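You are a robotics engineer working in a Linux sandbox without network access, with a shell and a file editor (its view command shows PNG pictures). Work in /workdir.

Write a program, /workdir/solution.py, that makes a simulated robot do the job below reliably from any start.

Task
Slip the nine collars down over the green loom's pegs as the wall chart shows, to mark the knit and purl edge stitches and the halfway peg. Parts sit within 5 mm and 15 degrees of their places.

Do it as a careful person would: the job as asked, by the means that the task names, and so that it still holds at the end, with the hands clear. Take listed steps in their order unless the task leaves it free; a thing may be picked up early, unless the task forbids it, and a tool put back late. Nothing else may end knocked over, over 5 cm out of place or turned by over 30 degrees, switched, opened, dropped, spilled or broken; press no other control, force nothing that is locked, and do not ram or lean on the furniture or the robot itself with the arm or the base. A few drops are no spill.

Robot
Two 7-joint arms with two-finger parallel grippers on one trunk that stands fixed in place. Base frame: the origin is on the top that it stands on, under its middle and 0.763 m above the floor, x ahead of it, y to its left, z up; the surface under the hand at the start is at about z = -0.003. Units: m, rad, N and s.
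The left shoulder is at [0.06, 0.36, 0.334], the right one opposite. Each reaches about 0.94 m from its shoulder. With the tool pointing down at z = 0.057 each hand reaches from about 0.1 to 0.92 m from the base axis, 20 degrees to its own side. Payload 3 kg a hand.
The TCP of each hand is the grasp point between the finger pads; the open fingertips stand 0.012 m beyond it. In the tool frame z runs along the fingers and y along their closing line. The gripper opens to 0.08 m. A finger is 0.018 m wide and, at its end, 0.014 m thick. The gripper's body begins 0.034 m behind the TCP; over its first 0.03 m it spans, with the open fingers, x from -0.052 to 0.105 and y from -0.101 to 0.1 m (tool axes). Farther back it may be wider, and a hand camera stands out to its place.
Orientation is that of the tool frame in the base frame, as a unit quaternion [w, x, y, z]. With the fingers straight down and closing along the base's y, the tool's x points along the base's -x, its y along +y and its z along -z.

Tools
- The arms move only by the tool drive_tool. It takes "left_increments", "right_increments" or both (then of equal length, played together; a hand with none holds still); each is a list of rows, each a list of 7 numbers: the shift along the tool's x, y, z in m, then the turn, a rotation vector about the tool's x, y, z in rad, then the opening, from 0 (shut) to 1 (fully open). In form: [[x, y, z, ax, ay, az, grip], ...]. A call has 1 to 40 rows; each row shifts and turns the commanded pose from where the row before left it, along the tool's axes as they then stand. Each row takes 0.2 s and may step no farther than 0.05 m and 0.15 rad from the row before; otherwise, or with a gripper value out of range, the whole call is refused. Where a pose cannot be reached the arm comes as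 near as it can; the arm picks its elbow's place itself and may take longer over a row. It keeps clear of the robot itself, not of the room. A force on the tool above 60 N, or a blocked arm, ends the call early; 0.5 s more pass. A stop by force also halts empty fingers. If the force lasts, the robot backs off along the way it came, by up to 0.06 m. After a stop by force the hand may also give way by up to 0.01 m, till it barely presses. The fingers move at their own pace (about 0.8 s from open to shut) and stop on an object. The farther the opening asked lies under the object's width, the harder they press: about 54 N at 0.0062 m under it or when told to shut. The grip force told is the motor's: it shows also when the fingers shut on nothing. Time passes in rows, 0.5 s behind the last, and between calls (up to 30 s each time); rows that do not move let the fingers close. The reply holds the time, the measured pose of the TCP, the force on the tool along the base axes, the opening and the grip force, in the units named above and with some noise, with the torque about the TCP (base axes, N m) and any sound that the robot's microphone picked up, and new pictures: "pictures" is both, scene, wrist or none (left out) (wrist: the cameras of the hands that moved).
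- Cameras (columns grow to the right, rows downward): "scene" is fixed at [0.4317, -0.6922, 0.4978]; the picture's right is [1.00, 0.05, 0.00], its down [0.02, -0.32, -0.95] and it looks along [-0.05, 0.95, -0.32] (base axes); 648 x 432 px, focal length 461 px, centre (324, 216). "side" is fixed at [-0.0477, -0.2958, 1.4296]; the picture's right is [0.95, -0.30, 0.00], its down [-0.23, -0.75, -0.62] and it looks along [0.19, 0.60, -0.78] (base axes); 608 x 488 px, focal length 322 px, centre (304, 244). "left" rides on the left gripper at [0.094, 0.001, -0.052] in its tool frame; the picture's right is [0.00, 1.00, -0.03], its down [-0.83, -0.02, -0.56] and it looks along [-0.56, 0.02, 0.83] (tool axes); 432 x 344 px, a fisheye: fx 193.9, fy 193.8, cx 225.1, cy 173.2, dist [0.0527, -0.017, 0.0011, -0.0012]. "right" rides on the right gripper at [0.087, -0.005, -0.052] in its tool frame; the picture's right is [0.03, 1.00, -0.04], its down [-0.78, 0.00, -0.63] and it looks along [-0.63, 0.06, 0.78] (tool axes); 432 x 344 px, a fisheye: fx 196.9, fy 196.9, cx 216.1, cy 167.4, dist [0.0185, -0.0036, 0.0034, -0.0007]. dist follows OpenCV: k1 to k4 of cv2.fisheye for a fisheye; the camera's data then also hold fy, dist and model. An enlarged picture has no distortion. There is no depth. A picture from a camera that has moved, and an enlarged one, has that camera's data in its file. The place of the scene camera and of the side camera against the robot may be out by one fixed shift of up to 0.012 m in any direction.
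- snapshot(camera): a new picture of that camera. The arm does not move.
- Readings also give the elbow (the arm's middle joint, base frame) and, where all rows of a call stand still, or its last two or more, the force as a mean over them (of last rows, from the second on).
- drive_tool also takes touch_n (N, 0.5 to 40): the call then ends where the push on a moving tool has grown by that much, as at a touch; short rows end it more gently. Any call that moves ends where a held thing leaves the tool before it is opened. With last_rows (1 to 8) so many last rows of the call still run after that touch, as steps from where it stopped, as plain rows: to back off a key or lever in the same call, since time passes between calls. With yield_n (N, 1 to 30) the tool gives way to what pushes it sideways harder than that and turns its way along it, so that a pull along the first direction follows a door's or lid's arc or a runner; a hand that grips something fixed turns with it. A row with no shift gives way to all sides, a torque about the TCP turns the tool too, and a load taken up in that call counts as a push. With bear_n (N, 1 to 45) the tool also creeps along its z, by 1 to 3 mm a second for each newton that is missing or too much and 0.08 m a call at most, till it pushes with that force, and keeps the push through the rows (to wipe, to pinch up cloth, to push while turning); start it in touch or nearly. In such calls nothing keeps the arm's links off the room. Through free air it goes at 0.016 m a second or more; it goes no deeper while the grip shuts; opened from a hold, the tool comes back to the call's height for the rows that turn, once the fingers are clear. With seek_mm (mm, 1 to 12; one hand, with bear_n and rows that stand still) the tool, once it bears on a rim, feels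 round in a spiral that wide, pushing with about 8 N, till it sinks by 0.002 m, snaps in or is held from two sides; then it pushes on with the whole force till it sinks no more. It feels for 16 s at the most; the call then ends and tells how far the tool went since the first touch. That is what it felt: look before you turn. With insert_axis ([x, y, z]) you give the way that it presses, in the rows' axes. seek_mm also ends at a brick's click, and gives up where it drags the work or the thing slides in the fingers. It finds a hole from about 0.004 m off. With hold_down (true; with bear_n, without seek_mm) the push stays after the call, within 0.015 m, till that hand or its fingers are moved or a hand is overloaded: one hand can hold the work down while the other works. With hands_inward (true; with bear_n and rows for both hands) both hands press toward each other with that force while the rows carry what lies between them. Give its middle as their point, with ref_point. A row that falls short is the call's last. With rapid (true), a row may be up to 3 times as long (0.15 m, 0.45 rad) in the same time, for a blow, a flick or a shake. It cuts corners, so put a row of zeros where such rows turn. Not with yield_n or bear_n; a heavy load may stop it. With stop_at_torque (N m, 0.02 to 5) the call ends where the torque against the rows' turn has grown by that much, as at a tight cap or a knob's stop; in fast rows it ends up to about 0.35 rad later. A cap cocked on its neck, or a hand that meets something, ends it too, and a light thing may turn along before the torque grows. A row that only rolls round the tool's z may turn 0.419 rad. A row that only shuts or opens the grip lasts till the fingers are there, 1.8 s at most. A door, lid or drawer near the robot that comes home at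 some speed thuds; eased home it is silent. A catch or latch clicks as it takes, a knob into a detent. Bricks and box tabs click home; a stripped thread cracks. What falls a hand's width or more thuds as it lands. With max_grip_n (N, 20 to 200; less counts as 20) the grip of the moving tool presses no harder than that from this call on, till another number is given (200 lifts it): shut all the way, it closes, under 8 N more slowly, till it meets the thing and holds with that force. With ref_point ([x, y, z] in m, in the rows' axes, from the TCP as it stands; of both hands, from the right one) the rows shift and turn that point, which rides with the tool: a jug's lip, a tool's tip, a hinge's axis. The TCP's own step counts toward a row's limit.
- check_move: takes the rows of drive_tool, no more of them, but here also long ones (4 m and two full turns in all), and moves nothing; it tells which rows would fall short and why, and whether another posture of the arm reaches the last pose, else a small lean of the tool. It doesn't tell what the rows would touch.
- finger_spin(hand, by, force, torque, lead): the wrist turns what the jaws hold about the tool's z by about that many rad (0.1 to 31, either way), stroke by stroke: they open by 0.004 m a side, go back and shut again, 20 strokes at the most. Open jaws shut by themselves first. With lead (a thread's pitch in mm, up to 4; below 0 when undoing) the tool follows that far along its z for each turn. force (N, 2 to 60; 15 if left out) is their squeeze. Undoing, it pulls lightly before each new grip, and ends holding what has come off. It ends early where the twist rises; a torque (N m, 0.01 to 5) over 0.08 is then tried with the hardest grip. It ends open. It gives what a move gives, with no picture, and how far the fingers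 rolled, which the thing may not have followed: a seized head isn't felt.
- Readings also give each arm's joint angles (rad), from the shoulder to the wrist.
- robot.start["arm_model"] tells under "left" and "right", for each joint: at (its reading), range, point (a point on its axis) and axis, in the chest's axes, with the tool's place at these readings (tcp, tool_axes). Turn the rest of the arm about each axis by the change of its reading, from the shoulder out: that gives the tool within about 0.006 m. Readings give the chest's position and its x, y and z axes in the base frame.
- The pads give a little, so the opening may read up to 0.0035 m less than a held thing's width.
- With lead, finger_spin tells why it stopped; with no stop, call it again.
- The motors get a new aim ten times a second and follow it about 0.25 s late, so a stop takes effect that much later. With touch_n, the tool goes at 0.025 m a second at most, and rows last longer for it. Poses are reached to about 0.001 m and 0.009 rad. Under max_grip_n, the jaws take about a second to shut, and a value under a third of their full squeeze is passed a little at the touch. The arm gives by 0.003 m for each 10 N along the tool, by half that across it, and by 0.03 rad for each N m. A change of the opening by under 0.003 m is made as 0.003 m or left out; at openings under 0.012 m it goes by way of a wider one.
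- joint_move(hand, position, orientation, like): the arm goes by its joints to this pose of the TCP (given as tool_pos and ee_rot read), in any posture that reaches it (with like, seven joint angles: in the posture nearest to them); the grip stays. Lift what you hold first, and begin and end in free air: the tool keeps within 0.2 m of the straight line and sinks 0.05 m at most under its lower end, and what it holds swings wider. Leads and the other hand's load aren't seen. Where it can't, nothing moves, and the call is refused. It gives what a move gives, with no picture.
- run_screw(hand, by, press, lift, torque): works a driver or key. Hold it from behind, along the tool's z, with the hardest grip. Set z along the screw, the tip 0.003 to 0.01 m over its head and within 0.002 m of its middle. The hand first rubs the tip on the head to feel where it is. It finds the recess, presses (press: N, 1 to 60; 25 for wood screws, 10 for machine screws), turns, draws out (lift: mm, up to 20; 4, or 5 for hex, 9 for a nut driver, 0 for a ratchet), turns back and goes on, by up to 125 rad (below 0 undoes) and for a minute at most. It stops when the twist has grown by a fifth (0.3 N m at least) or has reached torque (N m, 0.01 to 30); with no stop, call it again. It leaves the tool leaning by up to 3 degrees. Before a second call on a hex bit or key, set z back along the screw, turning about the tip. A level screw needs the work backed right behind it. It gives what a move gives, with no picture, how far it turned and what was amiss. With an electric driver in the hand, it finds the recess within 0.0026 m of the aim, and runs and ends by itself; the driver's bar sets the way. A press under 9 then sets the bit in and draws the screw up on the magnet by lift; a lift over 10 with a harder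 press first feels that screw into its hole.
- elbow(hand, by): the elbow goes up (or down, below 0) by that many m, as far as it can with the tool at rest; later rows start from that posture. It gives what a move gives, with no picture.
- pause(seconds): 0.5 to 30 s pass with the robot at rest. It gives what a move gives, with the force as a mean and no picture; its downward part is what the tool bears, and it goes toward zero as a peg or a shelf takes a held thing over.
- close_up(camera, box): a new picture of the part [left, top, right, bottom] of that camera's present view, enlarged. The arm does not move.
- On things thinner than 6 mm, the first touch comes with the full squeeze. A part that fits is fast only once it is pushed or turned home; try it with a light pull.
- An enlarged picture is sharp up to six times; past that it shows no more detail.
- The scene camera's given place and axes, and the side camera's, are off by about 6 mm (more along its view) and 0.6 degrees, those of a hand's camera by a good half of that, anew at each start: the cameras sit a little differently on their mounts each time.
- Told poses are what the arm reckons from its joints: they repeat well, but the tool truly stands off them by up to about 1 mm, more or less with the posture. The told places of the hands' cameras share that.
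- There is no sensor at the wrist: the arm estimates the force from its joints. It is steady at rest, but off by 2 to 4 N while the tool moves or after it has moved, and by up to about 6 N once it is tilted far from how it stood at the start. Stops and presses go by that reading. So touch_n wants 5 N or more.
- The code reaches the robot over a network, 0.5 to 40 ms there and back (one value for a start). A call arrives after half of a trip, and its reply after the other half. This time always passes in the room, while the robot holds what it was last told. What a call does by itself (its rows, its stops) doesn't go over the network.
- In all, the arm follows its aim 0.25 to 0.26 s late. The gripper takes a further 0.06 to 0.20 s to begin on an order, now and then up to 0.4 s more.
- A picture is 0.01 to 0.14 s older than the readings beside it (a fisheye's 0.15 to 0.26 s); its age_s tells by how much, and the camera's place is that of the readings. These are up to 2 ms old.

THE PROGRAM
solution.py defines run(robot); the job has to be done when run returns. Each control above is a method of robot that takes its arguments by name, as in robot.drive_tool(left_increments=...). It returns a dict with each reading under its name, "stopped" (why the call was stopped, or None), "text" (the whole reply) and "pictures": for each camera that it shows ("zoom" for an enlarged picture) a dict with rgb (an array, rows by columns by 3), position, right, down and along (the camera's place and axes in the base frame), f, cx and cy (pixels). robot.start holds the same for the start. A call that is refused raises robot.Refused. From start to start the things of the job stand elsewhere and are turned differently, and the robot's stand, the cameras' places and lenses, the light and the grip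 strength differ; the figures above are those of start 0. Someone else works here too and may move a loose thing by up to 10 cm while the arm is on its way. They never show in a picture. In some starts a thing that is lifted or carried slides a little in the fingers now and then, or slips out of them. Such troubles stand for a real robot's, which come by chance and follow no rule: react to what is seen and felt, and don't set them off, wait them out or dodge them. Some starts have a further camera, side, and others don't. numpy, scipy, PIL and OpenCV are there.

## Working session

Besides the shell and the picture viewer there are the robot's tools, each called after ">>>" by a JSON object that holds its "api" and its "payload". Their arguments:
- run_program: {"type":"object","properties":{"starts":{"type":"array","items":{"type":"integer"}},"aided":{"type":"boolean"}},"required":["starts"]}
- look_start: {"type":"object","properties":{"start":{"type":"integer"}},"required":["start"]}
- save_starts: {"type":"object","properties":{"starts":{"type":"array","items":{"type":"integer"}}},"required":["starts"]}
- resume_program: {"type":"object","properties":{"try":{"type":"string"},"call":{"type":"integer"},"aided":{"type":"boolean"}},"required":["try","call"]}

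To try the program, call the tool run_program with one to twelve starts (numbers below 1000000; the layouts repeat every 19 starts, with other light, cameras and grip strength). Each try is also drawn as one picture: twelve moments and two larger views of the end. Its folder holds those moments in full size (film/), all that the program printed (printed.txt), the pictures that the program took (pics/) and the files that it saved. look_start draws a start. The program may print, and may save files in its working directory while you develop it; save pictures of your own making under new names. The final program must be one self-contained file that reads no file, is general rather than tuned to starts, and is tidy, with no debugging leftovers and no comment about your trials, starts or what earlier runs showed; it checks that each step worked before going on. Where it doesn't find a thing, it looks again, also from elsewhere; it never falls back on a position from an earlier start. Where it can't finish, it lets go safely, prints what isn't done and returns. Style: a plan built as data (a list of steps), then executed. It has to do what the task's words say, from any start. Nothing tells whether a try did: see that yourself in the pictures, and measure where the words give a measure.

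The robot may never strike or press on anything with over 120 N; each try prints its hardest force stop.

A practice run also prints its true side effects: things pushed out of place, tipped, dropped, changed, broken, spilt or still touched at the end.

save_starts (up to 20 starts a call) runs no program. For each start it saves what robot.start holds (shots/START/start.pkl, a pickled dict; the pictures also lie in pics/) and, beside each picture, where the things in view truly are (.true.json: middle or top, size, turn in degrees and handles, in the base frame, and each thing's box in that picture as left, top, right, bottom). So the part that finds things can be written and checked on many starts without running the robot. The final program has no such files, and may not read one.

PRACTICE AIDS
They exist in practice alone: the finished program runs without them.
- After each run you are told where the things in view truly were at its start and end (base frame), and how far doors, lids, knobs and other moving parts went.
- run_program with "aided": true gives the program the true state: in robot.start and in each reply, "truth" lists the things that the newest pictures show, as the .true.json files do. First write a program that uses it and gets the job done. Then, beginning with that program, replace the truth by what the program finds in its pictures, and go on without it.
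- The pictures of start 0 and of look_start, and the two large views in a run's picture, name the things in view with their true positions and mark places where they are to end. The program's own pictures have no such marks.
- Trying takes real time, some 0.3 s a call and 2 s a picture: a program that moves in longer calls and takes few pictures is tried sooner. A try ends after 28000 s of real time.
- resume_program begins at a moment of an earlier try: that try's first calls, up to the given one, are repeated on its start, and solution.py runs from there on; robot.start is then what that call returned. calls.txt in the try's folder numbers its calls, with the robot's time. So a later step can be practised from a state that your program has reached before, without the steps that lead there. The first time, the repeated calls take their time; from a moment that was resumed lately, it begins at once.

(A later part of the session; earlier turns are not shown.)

>>> {"api": "run_program", "payload": {"starts": [2,3,5,6,8,12]}}

```text
start 2: the program ran to its end; ended at 1773 s after 1749 calls; force stops 0; side effects: none; picture: runs/033_start2/film.png
truly, at the start (base frame, m): serpentine knitting loom middle [0.354, 0.109, 0.015], turned -84.0 degrees; knit peg collar middle [0.204, 0.004, 0.014], turned 2.0 degrees; purl peg collar middle [0.208, 0.046, 0.014], turned 47.0 degrees; knit peg collar middle [0.25, -0.011, 0.014], turned 67.0 degrees; purl peg collar middle [0.224, -0.115, 0.014], turned 119.0 degrees; knit peg collar middle [0.232, -0.089, 0.014], turned -10.0 degrees; purl peg collar middle [0.202, -0.028, 0.014], turned 152.0 degrees; knit peg collar middle [0.254, -0.069, 0.014], turned -102.0 degrees; purl peg collar middle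 [0.223, -0.052, 0.014], turned -163.0 degrees; halfway peg collar middle [0.254, -0.044, 0.014], turned 111.0 degrees; leftover yarn middle [0.657, -0.312, 0.016]; bead jar lid middle [0.77, -0.143, 0.086], turned -54.0 degrees; spot key middle [0.511, -0.204, 0.01], slid to -0.0 (shut 0.0, open 0.001); lamp key middle [0.516, -0.183, 0.01], slid to -0.0 (shut 0.0, open 0.001); lamp remote middle [0.516, -0.178, 0.003], turned -103.0 degrees; bead jar middle [0.77, -0.143, 0.044], turned -54.0 degrees
truly, at the end (base frame, m): serpentine knitting loom middle [0.355, 0.11, 0.015], turned -84.0 degrees; knit peg collar middle [0.308, 0.034, 0.012], turned -32.0 degrees; purl peg collar middle [0.31, 0.017, 0.014], turned 55.0 degrees; knit peg collar middle [0.335, 0.052, 0.012], turned 13.0 degrees; purl peg collar middle [0.321, 0.021, 0.003], turned -84.0 degrees; knit peg collar middle [0.313, -0.002, 0.013], turned 55.0 degrees; purl peg collar middle [0.317, -0.02, 0.013], turned 155.0 degrees; knit peg collar middle [0.34, 0.015, 0.013], turned -86.0 degrees; purl peg collar middle [0.337, 0.033, 0.012], turned -126.0 degrees; crochet hook middle [0.589, 0.018, 0.0], turned -79.0 degrees; crochet hook middle [0.625, 0.009, 0.001], turned -88.0 degrees; pencil middle [0.652, 0.144, 0.001], turned 15.0 degrees; hook pot middle [0.696, 0.08, 0.041], turned -86.0 degrees; collar stand middle [0.236, -0.031, 0.009], turned -83.0 degrees; pattern sheet middle [0.627, 0.309, -0.003], its own corners [[0.535, 0.4, -0.003], [0.572, 0.193, -0.003], [0.718, 0.219, -0.003], [0.681, 0.426, -0.003]], 100% lying open; lamp remote middle [0.516, -0.178, 0.003], turned -103.0 degrees
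truly, parts that move: spot key slides from 0 (shut) to 1 (open) mm: -0 at the start, -0 to -0 on the way, -0 at the end; lamp key slides from 0 (shut) to 1 (open) mm: -0 at the start, -0 to -0 on the way, -0 at the end; yarn scale tare button slides from 0 (shut) to 2 (open) mm: -0 at the start, -0 to -0 on the way, -0 at the end; count key slides from 0 (shut) to 1 (open) mm: -0 at the start, -0 to -0 on the way, -0 at the end; winder spindle turns from 0 (shut) to 360 (open) degrees: 0 at the start, 0 to 0 on the way, 0 at the end
drop at [0.281 0.013 0.055]
Setback (knit collar on peg 1): the collar does not show between the fingers
drop at [0.31  0.018 0.055]
Setback (purl collar on peg 2): the collar does not show between the fingers
Setback (purl collar on peg 137): the fingers met something beside the collar
Setback (purl collar on peg 137): a place to look at is out of reach
Setback (purl collar on peg 137): the fingers met something beside the collar
Setback (purl collar on peg 137): the fingers met something beside the collar
Setback (check of the edge pegs): the right collar does not show on pegs [137]
Setback (check of the edge pegs): the right collar does not show on pegs [137]
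Setback (check of the edge pegs): the right collar does not show on pegs [137]
Setback (check of the edge pegs): the right collar does not show on pegs [137]
Setback (purl collar on peg 137): the fingers met something beside the collar
Setback (purl collar on peg 137): the arm fell short
Setback (purl collar on peg 137): the fingers met something beside the collar
Setback (purl collar on peg 137): a place to look at is out of reach
Setback (check of the edge pegs): the right collar does not show on pegs [137]
Setback (check of the edge pegs): the right collar does not show on pegs [137]
Setback (check of the edge pegs): the right collar does not show on pegs [137]
Setback (check of the edge pegs): the right collar does not show on pegs [137]
Not done: purl collar on peg 137

start 3: the program ran to its end; ended at 583 s after 515 calls; force stops 0; side effects: none; picture: runs/033_start3/film.png
truly, at the start (base frame, m): serpentine knitting loom middle [0.376, 0.052, 0.014], turned -87.0 degrees; bead jar lid middle [0.716, -0.247, 0.086], turned -111.0 degrees; bead jar middle [0.716, -0.247, 0.044], turned -111.0 degrees; leftover yarn middle [0.645, -0.415, 0.016]; lamp key middle [0.499, -0.239, 0.01], slid to -0.0 (shut 0.0, open 0.001); spot key middle [0.482, -0.253, 0.01], slid to -0.0 (shut 0.0, open 0.001); lamp remote middle [0.502, -0.235, 0.003], turned -141.0 degrees; pencil middle [0.642, 0.059, 0.001], turned -6.0 degrees; pattern sheet middle [0.644, 0.221, -0.003], its own corners [[0.559, 0.317, -0.003], [0.582, 0.108, -0.003], [0.729, 0.124, -0.003], [0.706, 0.333, -0.003]], 100% lying open; hook pot middle [0.697, -0.017, 0.043], turned -90.0 degrees; crochet hook middle [0.574, -0.049, 0.0], turned -107.0 degrees; winder spindle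 middle [0.689, -0.573, 0.077], turned to 0.0 degrees (shut 0.0, open 360.0); crochet hook middle [0.637, -0.116, 0.001], turned -83.0 degrees; notions dish middle [0.747, -0.139, 0.013], turned -87.0 degrees; knitted swatch middle [0.327, -0.424, 0.002], its own corners [[0.22, -0.334, 0.002], [0.229, -0.52, 0.003], [0.426, -0.511, 0.002], [0.417, -0.325, 0.002]], 100% lying open; yarn cake middle [0.546, -0.614, 0.024], turned 147.0 degrees
truly, at the end (base frame, m): serpentine knitting loom middle [0.376, 0.052, 0.014], turned -87.0 degrees; knit peg collar middle [0.355, -0.034, 0.011], turned -151.0 degrees; purl peg collar middle [0.328, -0.031, 0.013], turned -25.0 degrees; knit peg collar middle [0.329, -0.049, 0.011], turned -151.0 degrees; purl peg collar middle [0.355, -0.018, 0.011], turned 159.0 degrees; knit peg collar middle [0.354, -0.001, 0.011], turned -103.0 degrees; purl peg collar middle [0.342, 0.011, 0.011], turned -12.0 degrees; knit peg collar middle [0.328, -0.015, 0.011], turned -75.0 degrees; purl peg collar middle [0.333, -0.065, 0.011], turned 55.0 degrees; pencil middle [0.642, 0.059, 0.001], turned -6.0 degrees; crochet hook middle [0.574, -0.049, 0.0], turned -107.0 degrees; pattern sheet middle [0.644, 0.221, -0.003], its own corners [[0.559, 0.317, -0.003], [0.582, 0.108, -0.003], [0.729, 0.124, -0.003], [0.706, 0.333, -0.003]], 100% lying open; hook pot middle [0.697, -0.017, 0.043], turned -90.0 degrees; collar stand middle [0.232, -0.075, 0.008], turned -92.0 degrees; crochet hook middle [0.637, -0.116, 0.001], turned -83.0 degrees; loom hook middle [0.275, 0.395, 0.002], turned 18.0 degrees
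truly, parts that move: lamp key slides from 0 (shut) to 1 (open) mm: -0 at the start, -0 to -0 on the way, -0 at the end; spot key slides from 0 (shut) to 1 (open) mm: -0 at the start, -0 to -0 on the way, -0 at the end; winder spindle turns from 0 (shut) to 360 (open) degrees: 0 at the start, 0 to 0 on the way, 0 at the end; yarn scale tare button slides from 0 (shut) to 2 (open) mm: -0 at the start, -0 to -0 on the way, -0 at the end
drop at [ 0.297 -0.042  0.052]
Setback (knit collar on peg 3): the collar does not show between the fingers
drop at [ 0.293 -0.05   0.053]
Setback (purl collar on peg 135): the collar does not show between the fingers
All nine collars are down on their pegs.

start 5: the program ran to its end; ended at 1226 s after 1094 calls; force stops 0; side effects: none; picture: runs/033_start5/film.png
truly, at the start (base frame, m): serpentine knitting loom middle [0.35, 0.056, 0.016], turned -89.0 degrees; bead jar lid middle [0.673, -0.23, 0.089], turned -133.0 degrees; bead jar middle [0.673, -0.23, 0.046], turned -133.0 degrees; pencil middle [0.633, 0.071, 0.004], turned -2.0 degrees; leftover yarn middle [0.626, -0.4, 0.018]; lamp key middle [0.518, -0.22, 0.012], slid to -0.0 (shut 0.0, open 0.001); pattern sheet middle [0.63, 0.23, 0.0], its own corners [[0.547, 0.328, 0.0], [0.566, 0.119, 0.0], [0.714, 0.133, 0.0], [0.694, 0.342, 0.0]], 100% lying open; spot key middle [0.499, -0.231, 0.012], slid to -0.0 (shut 0.0, open 0.001); lamp remote middle [0.522, -0.216, 0.006], turned -148.0 degrees; hook pot middle [0.715, -0.009, 0.046], turned -90.0 degrees; crochet hook middle [0.557, -0.053, 0.003], turned -87.0 degrees; notions dish middle [0.682, -0.126, 0.015], turned -82.0 degrees; crochet hook middle [0.604, -0.069, 0.004], turned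 -93.0 degrees; winder spindle middle [0.665, -0.564, 0.08], turned to 0.0 degrees (shut 0.0, open 360.0); coil stitch marker middle [0.3, -0.026, 0.011], turned -89.0 degrees; yarn cake middle [0.521, -0.603, 0.028], turned 146.0 degrees
truly, at the end (base frame, m): serpentine knitting loom middle [0.349, 0.056, 0.016], turned -89.0 degrees; knit peg collar middle [0.3, -0.043, 0.014], turned 143.0 degrees; purl peg collar middle [0.267, -0.03, 0.005], turned 1.0 degrees; knit peg collar middle [0.3, -0.009, 0.014], turned -36.0 degrees; purl peg collar middle [0.299, -0.026, 0.016], turned 35.0 degrees; purl peg collar middle [0.259, -0.019, 0.005], turned -69.0 degrees; purl peg collar middle [0.277, -0.039, 0.005], turned -20.0 degrees; halfway peg collar middle [0.26, -0.086, 0.015], turned 74.0 degrees; pencil middle [0.633, 0.071, 0.004], turned -2.0 degrees; coil stitch marker middle [0.299, -0.026, 0.011], turned -89.0 degrees; crochet hook middle [0.557, -0.053, 0.003], turned -87.0 degrees; pattern sheet middle [0.63, 0.23, 0.0], its own corners [[0.547, 0.328, 0.0], [0.566, 0.119, 0.0], [0.714, 0.133, 0.0], [0.694, 0.342, 0.0]], 100% lying open; crochet hook middle [0.604, -0.069, 0.004], turned -93.0 degrees; hook pot middle [0.715, -0.009, 0.046], turned -90.0 degrees; collar stand middle [0.233, -0.075, 0.01], turned -76.0 degrees; notions dish middle [0.682, -0.126, 0.015], turned -82.0 degrees
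truly, parts that move: lamp key slides from 0 (shut) to 1 (open) mm: -0 at the start, -0 to -0 on the way, -0 at the end; spot key slides from 0 (shut) to 1 (open) mm: -0 at the start, -0 to -0 on the way, -0 at the end; winder spindle turns from 0 (shut) to 360 (open) degrees: 0 at the start, 0 to 0 on the way, 0 at the end; count key slides from 0 (shut) to 1 (open) mm: -0 at the start, -0 to -0 on the way, -0 at the end; yarn scale tare button slides from 0 (shut) to 2 (open) mm: -0 at the start, -0 to -0 on the way, -0 at the end
drop at [ 0.283 -0.005  0.056]
Setback (knit collar on peg 1): the collar does not show between the fingers
drop at [ 0.295 -0.026  0.056]
Setback (purl collar on peg 2): the collar does not show between the fingers
drop at [ 0.256 -0.021  0.057]
Setback (purl collar on peg 2): the collar does not show between the fingers
drop at [ 0.262 -0.084  0.056]
Setback (purl collar on peg 2): the collar does not show between the fingers
Setback (purl collar on peg 4): the fingers met something beside the collar
Setback (purl collar on peg 4): the fingers met something beside the collar
Setback (purl collar on peg 4): the fingers met something beside the collar
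Setback (purl collar on peg 4): the fingers met something beside the collar
Setback (purl collar on peg 135): the fingers met something beside the collar
Setback (purl collar on peg 135): the fingers met something beside the collar
Setback (purl collar on peg 135): the fingers met something beside the collar
Setback (purl collar on peg 135): the fingers met something beside the collar
Setback (purl collar on peg 137): the fingers met something beside the collar
Setback (purl collar on peg 137): the fingers met something beside the collar
Setback (purl collar on peg 137): the fingers met something beside the collar
Setback (purl collar on peg 137): the fingers met something beside the collar
Not done: purl collar on peg 4; purl collar on peg 135; purl collar on peg 137; halfway collar on peg 69

start 6: the program ran to its end; ended at 1633 s after 1342 calls; force stops 0; side effects: none; picture: runs/033_start6/film.png
truly, at the start (base frame, m): serpentine knitting loom middle [0.328, 0.224, 0.013], turned -86.0 degrees; purl peg collar middle [0.191, 0.143, 0.012], turned -95.0 degrees; crochet hook middle [0.5, 0.109, 0.0], turned -88.0 degrees; bead jar lid middle [0.655, -0.05, 0.086], turned -53.0 degrees; crochet hook middle [0.571, 0.092, 0.001], turned -90.0 degrees; lamp remote middle [0.501, -0.05, 0.003], turned -149.0 degrees; pattern sheet middle [0.564, 0.413, -0.003], its own corners [[0.475, 0.505, -0.003], [0.508, 0.297, -0.002], [0.654, 0.321, -0.003], [0.621, 0.528, -0.003]], 100% lying open; bead jar middle [0.655, -0.05, 0.044], turned -53.0 degrees; hook pot middle [0.66, 0.195, 0.046], turned -87.0 degrees; notions dish middle [0.665, 0.07, 0.014], turned -85.0 degrees; pencil middle [0.561, 0.27, 0.001], turned -9.0 degrees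; loom hook middle [0.188, 0.56, 0.003], turned 27.0 degrees; yarn needle middle [0.191, 0.605, -0.001], turned -12.0 degrees; ring stitch marker middle [0.265, -0.12, -0.002], turned 19.0 degrees; leftover yarn middle [0.606, -0.214, 0.017]; collar stand middle [0.173, 0.098, 0.008], turned -81.0 degrees
truly, at the end (base frame, m): serpentine knitting loom middle [0.325, 0.226, 0.013], turned -86.0 degrees; knit peg collar middle [0.281, 0.127, 0.011], turned -117.0 degrees; purl peg collar middle [0.284, 0.111, 0.011], turned 100.0 degrees; knit peg collar middle [0.298, 0.118, 0.002], turned -78.0 degrees; purl peg collar middle [0.293, 0.185, 0.011], turned 13.0 degrees; knit peg collar middle [0.28, 0.16, 0.011], turned 100.0 degrees; purl peg collar middle [0.279, 0.144, 0.013], turned -174.0 degrees; knit peg collar middle [0.307, 0.142, 0.011], turned -11.0 degrees; purl peg collar middle [0.306, 0.158, 0.011], turned 92.0 degrees; crochet hook middle [0.5, 0.109, 0.0], turned -88.0 degrees; crochet hook middle [0.571, 0.092, 0.001], turned -90.0 degrees; coil stitch marker middle [0.279, 0.144, 0.009], turned -84.0 degrees; lamp key middle [0.497, -0.053, 0.01], slid to -0.0 (shut 0.0, open 0.001); lamp remote middle [0.501, -0.05, 0.003], turned -149.0 degrees; spot key middle [0.478, -0.065, 0.01], slid to -0.0 (shut 0.0, open 0.001); pencil middle [0.561, 0.27, 0.001], turned -9.0 degrees
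truly, parts that move: spot key slides from 0 (shut) to 1 (open) mm: -0 at the start, -0 to -0 on the way, -0 at the end; lamp key slides from 0 (shut) to 1 (open) mm: -0 at the start, -0 to -0 on the way, -0 at the end; count key slides from 0 (shut) to 1 (open) mm: -0 at the start, -0 to -0 on the way, -0 at the end; yarn scale tare button slides from 0 (shut) to 2 (open) mm: -0 at the start, -0 to -0 on the way, -0 at the end; winder spindle turns from 0 (shut) to 360 (open) degrees: 0 at the start, 0 to 0 on the way, 0 at the end; reset key slides from 0 (shut) to 1 (open) mm: -0 at the start, -0 to -0 on the way, -0 at the end; winder crank turns from 0 (shut) to 360 (open) degrees: 0 at the start, 0 to 0 on the way, 0 at the end
drop at [0.252 0.091 0.053]
Setback (knit collar on peg 134): the collar has moved between the fingers
drop at [0.291 0.125 0.053]
Setback (knit collar on peg 134): the collar has moved between the fingers
drop at [0.277 0.112 0.053]
Setback (knit collar on peg 134): the collar has moved between the fingers
Setback (knit collar on peg 136): the fingers met something beside the collar
Setback (knit collar on peg 136): the fingers met something beside the collar
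Setback (knit collar on peg 136): the collar has moved between the fingers
Setback (knit collar on peg 136): the collar has moved between the fingers
Setback (check of the edge pegs): the right collar does not show on pegs [136]
Setback (check of the edge pegs): the right collar does not show on pegs [136]
Setback (check of the edge pegs): the right collar does not show on pegs [136]
Setback (check of the edge pegs): the right collar does not show on pegs [136]
Setback (knit collar on peg 136): the fingers met something beside the collar
Setback (knit collar on peg 136): the fingers met something beside the collar
Setback (knit collar on peg 136): the fingers met something beside the collar
Setback (knit collar on peg 136): the fingers met something beside the collar
Not done: knit collar on peg 136

start 8: the program ran to its end; ended at 1506 s after 1303 calls; force stops 1, the hardest at 60 N; side effects: none; picture: runs/033_start8/film.png
truly, at the start (base frame, m): serpentine knitting loom middle [0.38, 0.098, 0.007], turned -91.0 degrees; bead jar lid middle [0.653, -0.223, 0.079], turned -95.0 degrees; pattern sheet middle [0.637, 0.236, -0.01], its own corners [[0.558, 0.337, -0.01], [0.569, 0.128, -0.009], [0.717, 0.135, -0.01], [0.706, 0.345, -0.01]], 100% lying open; bead jar middle [0.653, -0.223, 0.037], turned -95.0 degrees; pencil middle [0.652, 0.07, -0.006], turned 17.0 degrees; hook pot middle [0.674, 0.001, 0.038], turned -77.0 degrees; notions dish middle [0.71, -0.108, 0.007], turned -84.0 degrees; lamp key middle [0.48, -0.231, 0.003], slid to -0.0 (shut 0.0, open 0.001); lamp remote middle [0.483, -0.227, -0.004], turned -142.0 degrees; crochet hook middle [0.545, -0.05, -0.007], turned -86.0 degrees; crochet hook middle [0.609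, -0.054, -0.006], turned -87.0 degrees; leftover yarn middle [0.602, -0.368, 0.009]; spot key middle [0.463, -0.244, 0.003], slid to -0.0 (shut 0.0, open 0.001); coil stitch marker middle [0.326, 0.016, 0.002], turned -91.0 degrees; winder spindle middle [0.638, -0.559, 0.071], turned to 0.0 degrees (shut 0.0, open 360.0); loom hook middle [0.271, 0.421, -0.004], turned 41.0 degrees
truly, at the end (base frame, m): serpentine knitting loom middle [0.38, 0.096, 0.007], turned -91.0 degrees; crochet hook middle [0.545, -0.05, -0.007], turned -86.0 degrees; pencil middle [0.652, 0.07, -0.006], turned 17.0 degrees; pattern sheet middle [0.637, 0.236, -0.01], its own corners [[0.558, 0.337, -0.01], [0.569, 0.128, -0.009], [0.717, 0.135, -0.01], [0.706, 0.345, -0.01]], 100% lying open; crochet hook middle [0.609, -0.054, -0.006], turned -87.0 degrees; hook pot middle [0.674, 0.001, 0.038], turned -77.0 degrees; collar stand middle [0.206, -0.036, 0.001], turned -89.0 degrees; loom hook middle [0.271, 0.421, -0.004], turned 41.0 degrees; notions dish middle [0.71, -0.108, 0.007], turned -84.0 degrees; lamp key middle [0.48, -0.231, 0.003], slid to -0.0 (shut 0.0, open 0.001); lamp remote middle [0.483, -0.227, -0.004], turned -142.0 degrees; spot key middle [0.463, -0.244, 0.003], slid to -0.0 (shut 0.0, open 0.001); bead jar lid middle [0.653, -0.223, 0.079], turned -95.0 degrees; bead jar middle [0.653, -0.223, 0.037], turned -95.0 degrees
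truly, parts that move: lamp key slides from 0 (shut) to 1 (open) mm: -0 at the start, -0 to -0 on the way, -0 at the end; spot key slides from 0 (shut) to 1 (open) mm: -0 at the start, -0 to -0 on the way, -0 at the end; winder spindle turns from 0 (shut) to 360 (open) degrees: 0 at the start, 0 to 0 on the way, 0 at the end; count key slides from 0 (shut) to 1 (open) mm: -0 at the start, -0 to -0 on the way, -0 at the end
drop at [0.325 0.031 0.047]
Setback (knit collar on peg 1): the collar does not show between the fingers
drop at [0.319 0.026 0.048]
Setback (knit collar on peg 1): the collar does not show between the fingers
drop at [0.294 0.    0.048]
Setback (knit collar on peg 1): the collar does not show between the fingers
Setback (knit collar on peg 1): the fingers do not feel the collar
drop at [0.244 0.008 0.048]
Setback (knit collar on peg 3): the collar does not show between the fingers
Setback (purl collar on peg 135): the fingers met something beside the collar
Setback (knit collar on peg 136): the fingers met something beside the collar
Setback (knit collar on peg 136): the fingers met something beside the collar
Setback (knit collar on peg 136): the fingers met something beside the collar
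Setback (knit collar on peg 136): the fingers met something beside the collar
Setback (halfway collar on peg 69): the fingers met something beside the collar
Setback (halfway collar on peg 69): the fingers met something beside the collar
Setback (halfway collar on peg 69): the fingers met something beside the collar
Setback (halfway collar on peg 69): the fingers met something beside the collar
Setback (check of the halfway peg): the right collar does not show on pegs [69]
Setback (check of the halfway peg): the right collar does not show on pegs [69]
Setback (check of the halfway peg): the right collar does not show on pegs [69]
Setback (check of the halfway peg): the right collar does not show on pegs [69]
Not done: knit collar on peg 1; knit collar on peg 136; halfway collar on peg 69

start 12: the program ran to its end; ended at 1867 s after 1623 calls; force stops 0; side effects: none; picture: runs/033_start12/film.png
truly, at the start (base frame, m): serpentine knitting loom middle [0.351, 0.044, 0.016], turned -93.0 degrees; bead jar lid middle [0.692, -0.275, 0.088], turned -54.0 degrees; bead jar middle [0.692, -0.275, 0.046], turned -54.0 degrees; pattern sheet middle [0.651, 0.2, -0.001], its own corners [[0.575, 0.303, -0.001], [0.579, 0.093, -0.001], [0.727, 0.097, -0.001], [0.723, 0.307, -0.001]], 100% lying open; lamp key middle [0.446, -0.307, 0.012], slid to -0.0 (shut 0.0, open 0.001); leftover yarn middle [0.622, -0.433, 0.018]; spot key middle [0.444, -0.329, 0.012], slid to -0.0 (shut 0.0, open 0.001); lamp remote middle [0.446, -0.302, 0.005], turned -96.0 degrees; notions dish middle [0.725, -0.158, 0.015], turned -139.0 degrees; crochet hook middle [0.568, -0.106, 0.002], turned -97.0 degrees; crochet hook middle [0.603, -0.096, 0.003], turned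 -97.0 degrees; pencil middle [0.661, 0.048, 0.003], turned -3.0 degrees; hook pot middle [0.684, -0.027, 0.047], turned -95.0 degrees; winder spindle middle [0.629, -0.595, 0.079], turned to 0.0 degrees (shut 0.0, open 360.0)
truly, at the end (base frame, m): serpentine knitting loom middle [0.353, 0.044, 0.016], turned -92.0 degrees; knit peg collar middle [0.298, -0.02, 0.014], turned 46.0 degrees; purl peg collar middle [0.311, -0.039, 0.005], turned 97.0 degrees; knit peg collar middle [0.301, -0.029, 0.022], turned 37.0 degrees; purl peg collar middle [0.297, -0.038, 0.016], turned -136.0 degrees; knit peg collar middle [0.324, -0.043, 0.014], turned 96.0 degrees; purl peg collar middle [0.325, -0.026, 0.014], turned -42.0 degrees; knit peg collar middle [0.297, -0.056, 0.014], turned -134.0 degrees; purl peg collar middle [0.297, -0.074, 0.014], turned 172.0 degrees; pencil middle [0.661, 0.048, 0.003], turned -3.0 degrees; pattern sheet middle [0.651, 0.2, -0.001], its own corners [[0.575, 0.303, -0.001], [0.579, 0.093, -0.001], [0.727, 0.097, -0.001], [0.723, 0.307, -0.001]], 100% lying open; crochet hook middle [0.568, -0.106, 0.002], turned -97.0 degrees; hook pot middle [0.684, -0.027, 0.047], turned -95.0 degrees; crochet hook middle [0.603, -0.096, 0.003], turned -97.0 degrees; collar stand middle [0.223, -0.058, 0.01], turned -87.0 degrees; loom hook middle [0.297, 0.407, 0.005], turned -21.0 degrees
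truly, parts that move: lamp key slides from 0 (shut) to 1 (open) mm: -0 at the start, -0 to -0 on the way, -0 at the end; spot key slides from 0 (shut) to 1 (open) mm: -0 at the start, -0 to -0 on the way, -0 at the end; winder spindle turns from 0 (shut) to 360 (open) degrees: 0 at the start, 0 to 0 on the way, 0 at the end; count key slides from 0 (shut) to 1 (open) mm: -0 at the start, -0 to -0 on the way, -0 at the end; yarn scale tare button slides from 0 (shut) to 2 (open) mm: -0 at the start, -0 to -0 on the way, -0 at the end
drop at [ 0.266 -0.065  0.055]
Setback (knit collar on peg 134): the collar does not show between the fingers
drop at [ 0.315 -0.027  0.056]
Setback (purl collar on peg 135): the collar does not show between the fingers
drop at [ 0.297 -0.029  0.057]
Setback (knit collar on peg 136): the collar has moved between the fingers
Setback (knit collar on peg 136): the fingers do not feel the collar
Setback (knit collar on peg 136): the fingers do not feel the collar
Setback (knit collar on peg 136): the arm fell short
Setback (purl collar on peg 137): the fingers do not feel the collar
Setback (purl collar on peg 137): the arm fell short
Setback (purl collar on peg 137): the fingers do not feel the collar
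Setback (purl collar on peg 137): the fingers met something beside the collar
Setback (check of the edge pegs): the right collar does not show on pegs [136, 137]
Setback (check of the edge pegs): the right collar does not show on pegs [136, 137]
Setback (check of the edge pegs): the right collar does not show on pegs [136, 137]
Setback (check of the edge pegs): the right collar does not show on pegs [136, 137]
Setback (knit collar on peg 136): the fingers met something beside the collar
Setback (knit collar on peg 136): the fingers met something beside the collar
Setback (knit collar on peg 136): the fingers met something beside the collar
Setback (knit collar on peg 136): the fingers met something beside the collar
Not done: knit collar on peg 136; purl collar on peg 137
```

```bash
cd /workdir && cat src/p*.py > solution.py; python3 dev/brief.py runs/033* | grep -E "==|F\]|HANGS|DOWN|!|loom[4-9]|mer-[1-9]" | sed -E 's/lo[0-9.]+,-?[01] g[^ ]* mh[^ ]* DROP/DROP/; s/DOWN0.0 lo[0-9.]+,-?[01] *$//'
```

```text
== runs/033_start12 (233, 211)
137 p (208,-89,14) mer3.9 DROP [265.84 -65.31] >134 [F] mh-.4,.0,.35 
200 w (198,-62,14) mer2.7 DROP [314.73 -27.46] >135 [F] mh1.1,.0,.35 
272 p (234,-79,14) mer2.8 DROP [296.84 -29.34] >136 [F] mh2.1,.4,.55 
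310 pL (248,-356,7) mer-7.4 lo0.4,2 g10.3:9.9/1 
325 pL (354,-342,9) mer3.8 [F] lo0.5,0 g10.3:9.7/0! g9.9:9.4/1! g10.1:8.8/1! g9.5:9.4/0! 
354 pL (264,-355,11) mer3.7 [F] lo0.3,-0 g10.3:9.2/0! g10.0:8.5/0! g10.2:8.8/0! g9.6:9.2/0! 
377 pL (242,-334,4) mer3.7 [F] STOP the arm fell short 
587 wL (305,-339,10) mer-7.3 [F] lo0.6,0 g10.3:9.7/0! g9.9:9.5/0! g10.1:8.8/1! g9.5:7.8/0! 
640 wL (223,-333,7) mer3.7 [F] STOP the arm fell short 
672 wL (297,-337,11) mer-4.0 [F] lo0.5,0 g10.3:10.4/0! g10.0:10.4/0! g10.2:10.4/0! g9.6:8.8/0! 
773 wL (311,-39,5) mer-5.9 [F] lo1.0,22 STOP  the force on the tool c 
960 p (300,-29,21) mer-5.1 [F] lo0.6,14 STOP  the force on the tool c 
998 p (236,-333,2) mer-0.8 [F] lo0.6,7 STOP  the force on the tool c 
1015 pL (335,-362,8) mer-0.7 lo0.6,1 g10.3:9.6/1 DOWN0.84 lo0.6,1 
1038 p (236,-334,1) mer2.8 [F] lo0.5,7 STOP  the force on the tool c 
1069 p (236,-333,2) mer0.8 [F] lo0.5,6 STOP  the force on the tool c 
== runs/033_start2 (294, 238)
23 p (251,-11,12) mer4.0 DROP [281.36  13.35] >1 [F] mh-4.2,-.2,.16 
92 w (225,-116,13) mer4.0 DROP [309.77  18.49] >2 [F] mh1.2,.2,.12 
283 pL (289,6,1) mer1.9 lo0.6,-0 g10.8:10.7/2 DOWN0.84 lo0.3,-0/2N 
321 wL (321,21,1) mer-4.2 [F] lo0.9,18 STOP  the force on the tool c 
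399 wL (321,20,0) mer-6.1 [F] lo0.3,19 STOP  the force on the tool c 
448 wL (320,24,7) mer-11.1 [F] lo0.7,12 STOP  the force on the tool c 
645 wL (320,24,9) mer-13.8 [F] lo0.2,10 STOP  the force on the tool c 
762 wL (321,22,5) mer-12.3 [F] lo0.4,14 STOP  the force on the tool c 
== runs/033_start3 (194, 39)
82 p (218,-28,12) mer4.0 DROP [297.35 -42.18] >3 [F] mh4.4,-.4,.07 
209 w (188,-108,0) mer2.8 DROP [293.32 -49.91] >135 [F] mh3.8,-.3,.26 
== runs/033_start5 (214, 159)
23 p (186,22,3) mer4.0 DROP [283.21  -4.8 ] >1 [F] mh-4.1,-.6,.20 
92 w (211,-49,15) mer4.0 DROP [295.42 -26.34] >2 [F] mh4.4,-.3,.15 
131 w (211,-16,15) mer2.5 DROP [256.23 -21.21] >2 [F] mh-2.9,-.1,.05 
181 w (226,-142,14) mer2.6 DROP [262.12 -84.32] >2 [F] mh-3.3,.2,.11 
290 wL (258,-20,5) mer-8.9 [F] lo0.5,16 STOP  the force on the tool c 
317 wL (277,-40,4) mer-5.6 [F] lo0.3,9 STOP  the force on the tool c 
348 wL (277,-40,5) mer-9.5 [F] lo0.2,30 STOP  the force on the tool c 
367 wL (277,-40,5) mer-8.5 [F] lo0.3,6 STOP  the force on the tool c 
429 wL (277,-40,5) mer-8.5 [F] lo0.4,9 STOP  the force on the tool c 
452 wL (266,-30,5) mer-2.9 [F] lo0.8,7 STOP  the force on the tool c 
476 wL (258,-19,5) mer-11.4 [F] lo0.5,15 STOP  the force on the tool c 
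514 wL (277,-39,4) mer-12.4 [F] lo0.7,31 STOP  the force on the tool c 
573 wL (277,-40,5) mer-13.6 [F] lo0.4,7 STOP  the force on the tool c 
599 wL (266,-30,5) mer-7.6 [F] lo0.4,9 STOP  the force on the tool c 
641 wL (277,-40,5) mer-13.8 [F] lo0.5,30 STOP  the force on the tool c 
672 wL (277,-40,5) mer-16.0 [F] lo0.2,30 STOP  the force on the tool c 
== runs/033_start6 (241, 157)
81 p (158,95,12) mer4.0 lo0.5,-1 g9.6:7.9/19! g9.2:7.7/20! g9.4:10.3/2 mh.5,.0,.94 >3 mh.5,.0,.94 dr0.5 lo0.8,1/3N  1:0.5 3:0.5 loom2.3 
141 p (143,-4,1) mer3.9 DROP [252.    90.58] >134 [F] mh5.0,.3,.47 
175 p (252,90,1) mer4.0 DROP [291.16 124.66] >134 [F] mh3.2,.6,.50 
209 p (199,44,13) mer3.4 DROP [276.92 111.64] >134 [F] mh5.0,.6,.49 
300 pL (301,119,4) mer-6.0 [F] lo0.8,12 STOP  the force on the tool c 
340 p (225,-175,-1) mer3.8 [F] lo0.7,8 STOP  the force on the tool c 
357 pL (233,-196,6) mer-10.3 lo0.8,1 g9.6:8.6/1 DOWN0.0 lo0.2,-1 loom1.4 
377 p (225,-176,4) mer-5.6 [F] lo0.7,3 g9.6:8.9/2 mh3.6,.3,.42 
405 pL (361,-180,5) mer3.9 lo0.6,1 g9.6:9.8/0! g9.2:8.2/1 DOWN0.0 lo0.3,-0 (none428) (none441) (none453) (none464) 
476 pL (326,-187,7) mer-6.8 lo0.3,2 g9.6:9.1/1 DOWN0.84 lo0.3,-0 
506 p (357,-157,4) mer2.2 [F] lo0.0,2 g9.6:8.2/1 mh4.8,.5,.56 
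738 pL (301,119,3) mer-7.8 [F] lo0.4,14 STOP  the force on the tool c 
762 p (300,118,2) mer-9.2 [F] lo0.6,30 STOP  the force on the tool c 
782 pL (300,119,5) mer-13.2 [F] lo0.6,12 STOP  the force on the tool c 
797 pL (299,119,2) mer-14.1 [F] lo1.0,14 STOP  the force on the tool c 
== runs/033_start8 (225, 153)
23 p (206,-39,6) mer3.8 DROP [324.96  31.3 ] >1 [F] mh-3.3,-.3,.06 
59 p (163,-110,-6) mer3.8 DROP [319.09  25.58] >1 [F] mh-5.0,-.5,.13 
95 p (213,-83,6) mer2.8 DROP [294.35   0.21] >1 [F] mh2.7,-.4,.27 
131 p (297,-0,-6) mer2.6 [F] lo0.3,0 g10.2:9.4/0! g9.8:10.5/0! g10.0:10.5/0! g9.4:9.0/0! 
198 p (164,18,-6) mer2.0 DROP [244.25   7.58] >3 [F] mh-3.6,.0,.38 
303 pL (302,23,-5) mer-0.7 lo0.0,1 g6.3:7.8/6! g11.8:11.7/0 g5.9:7.8/6! g11.8:11.7/0 g6.1:7.8/6! g11.8:11.7/0 g5.5:5.9/18 DOWN0.0 lo0.2,-1/18N 
322 pL (270,83,-4) mer3.9 lo0.2,-0 g10.2:10.1/2 DOWN0.84 lo1.0,0/2N 
335 pL (400,-18,-5) mer3.8 lo0.1,-1 g10.2:10.9/2 DOWN0.84 lo0.4,-0/2N 
402 w (203,4,5) mer-2.3 [F] lo0.3,10 STOP  the force on the tool c 
461 p (247,7,-5) mer-5.3 [F] lo0.1,10 STOP  the force on the tool c 
485 p (247,7,-6) mer1.9 [F] lo0.8,8 STOP  the force on the tool c 
500 pL (245,23,-4) mer-11.9 [F] lo0.1,9 STOP  the force on the tool c 
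524 p (247,7,-6) mer-0.4 [F] lo0.6,9 STOP  the force on the tool c 
576 oL (185,49,-4) mer-4.2 [F] lo0.3,9 STOP  the force on the tool c 
590 oL (185,49,-5) mer-6.9 [F] lo0.4,10 STOP  the force on the tool c 
604 oL (185,49,-5) mer-8.2 [F] lo0.2,9 STOP  the force on the tool c 
618 oL (185,49,-5) mer-9.5 [F] lo0.7,10 STOP  the force on the tool p 
```

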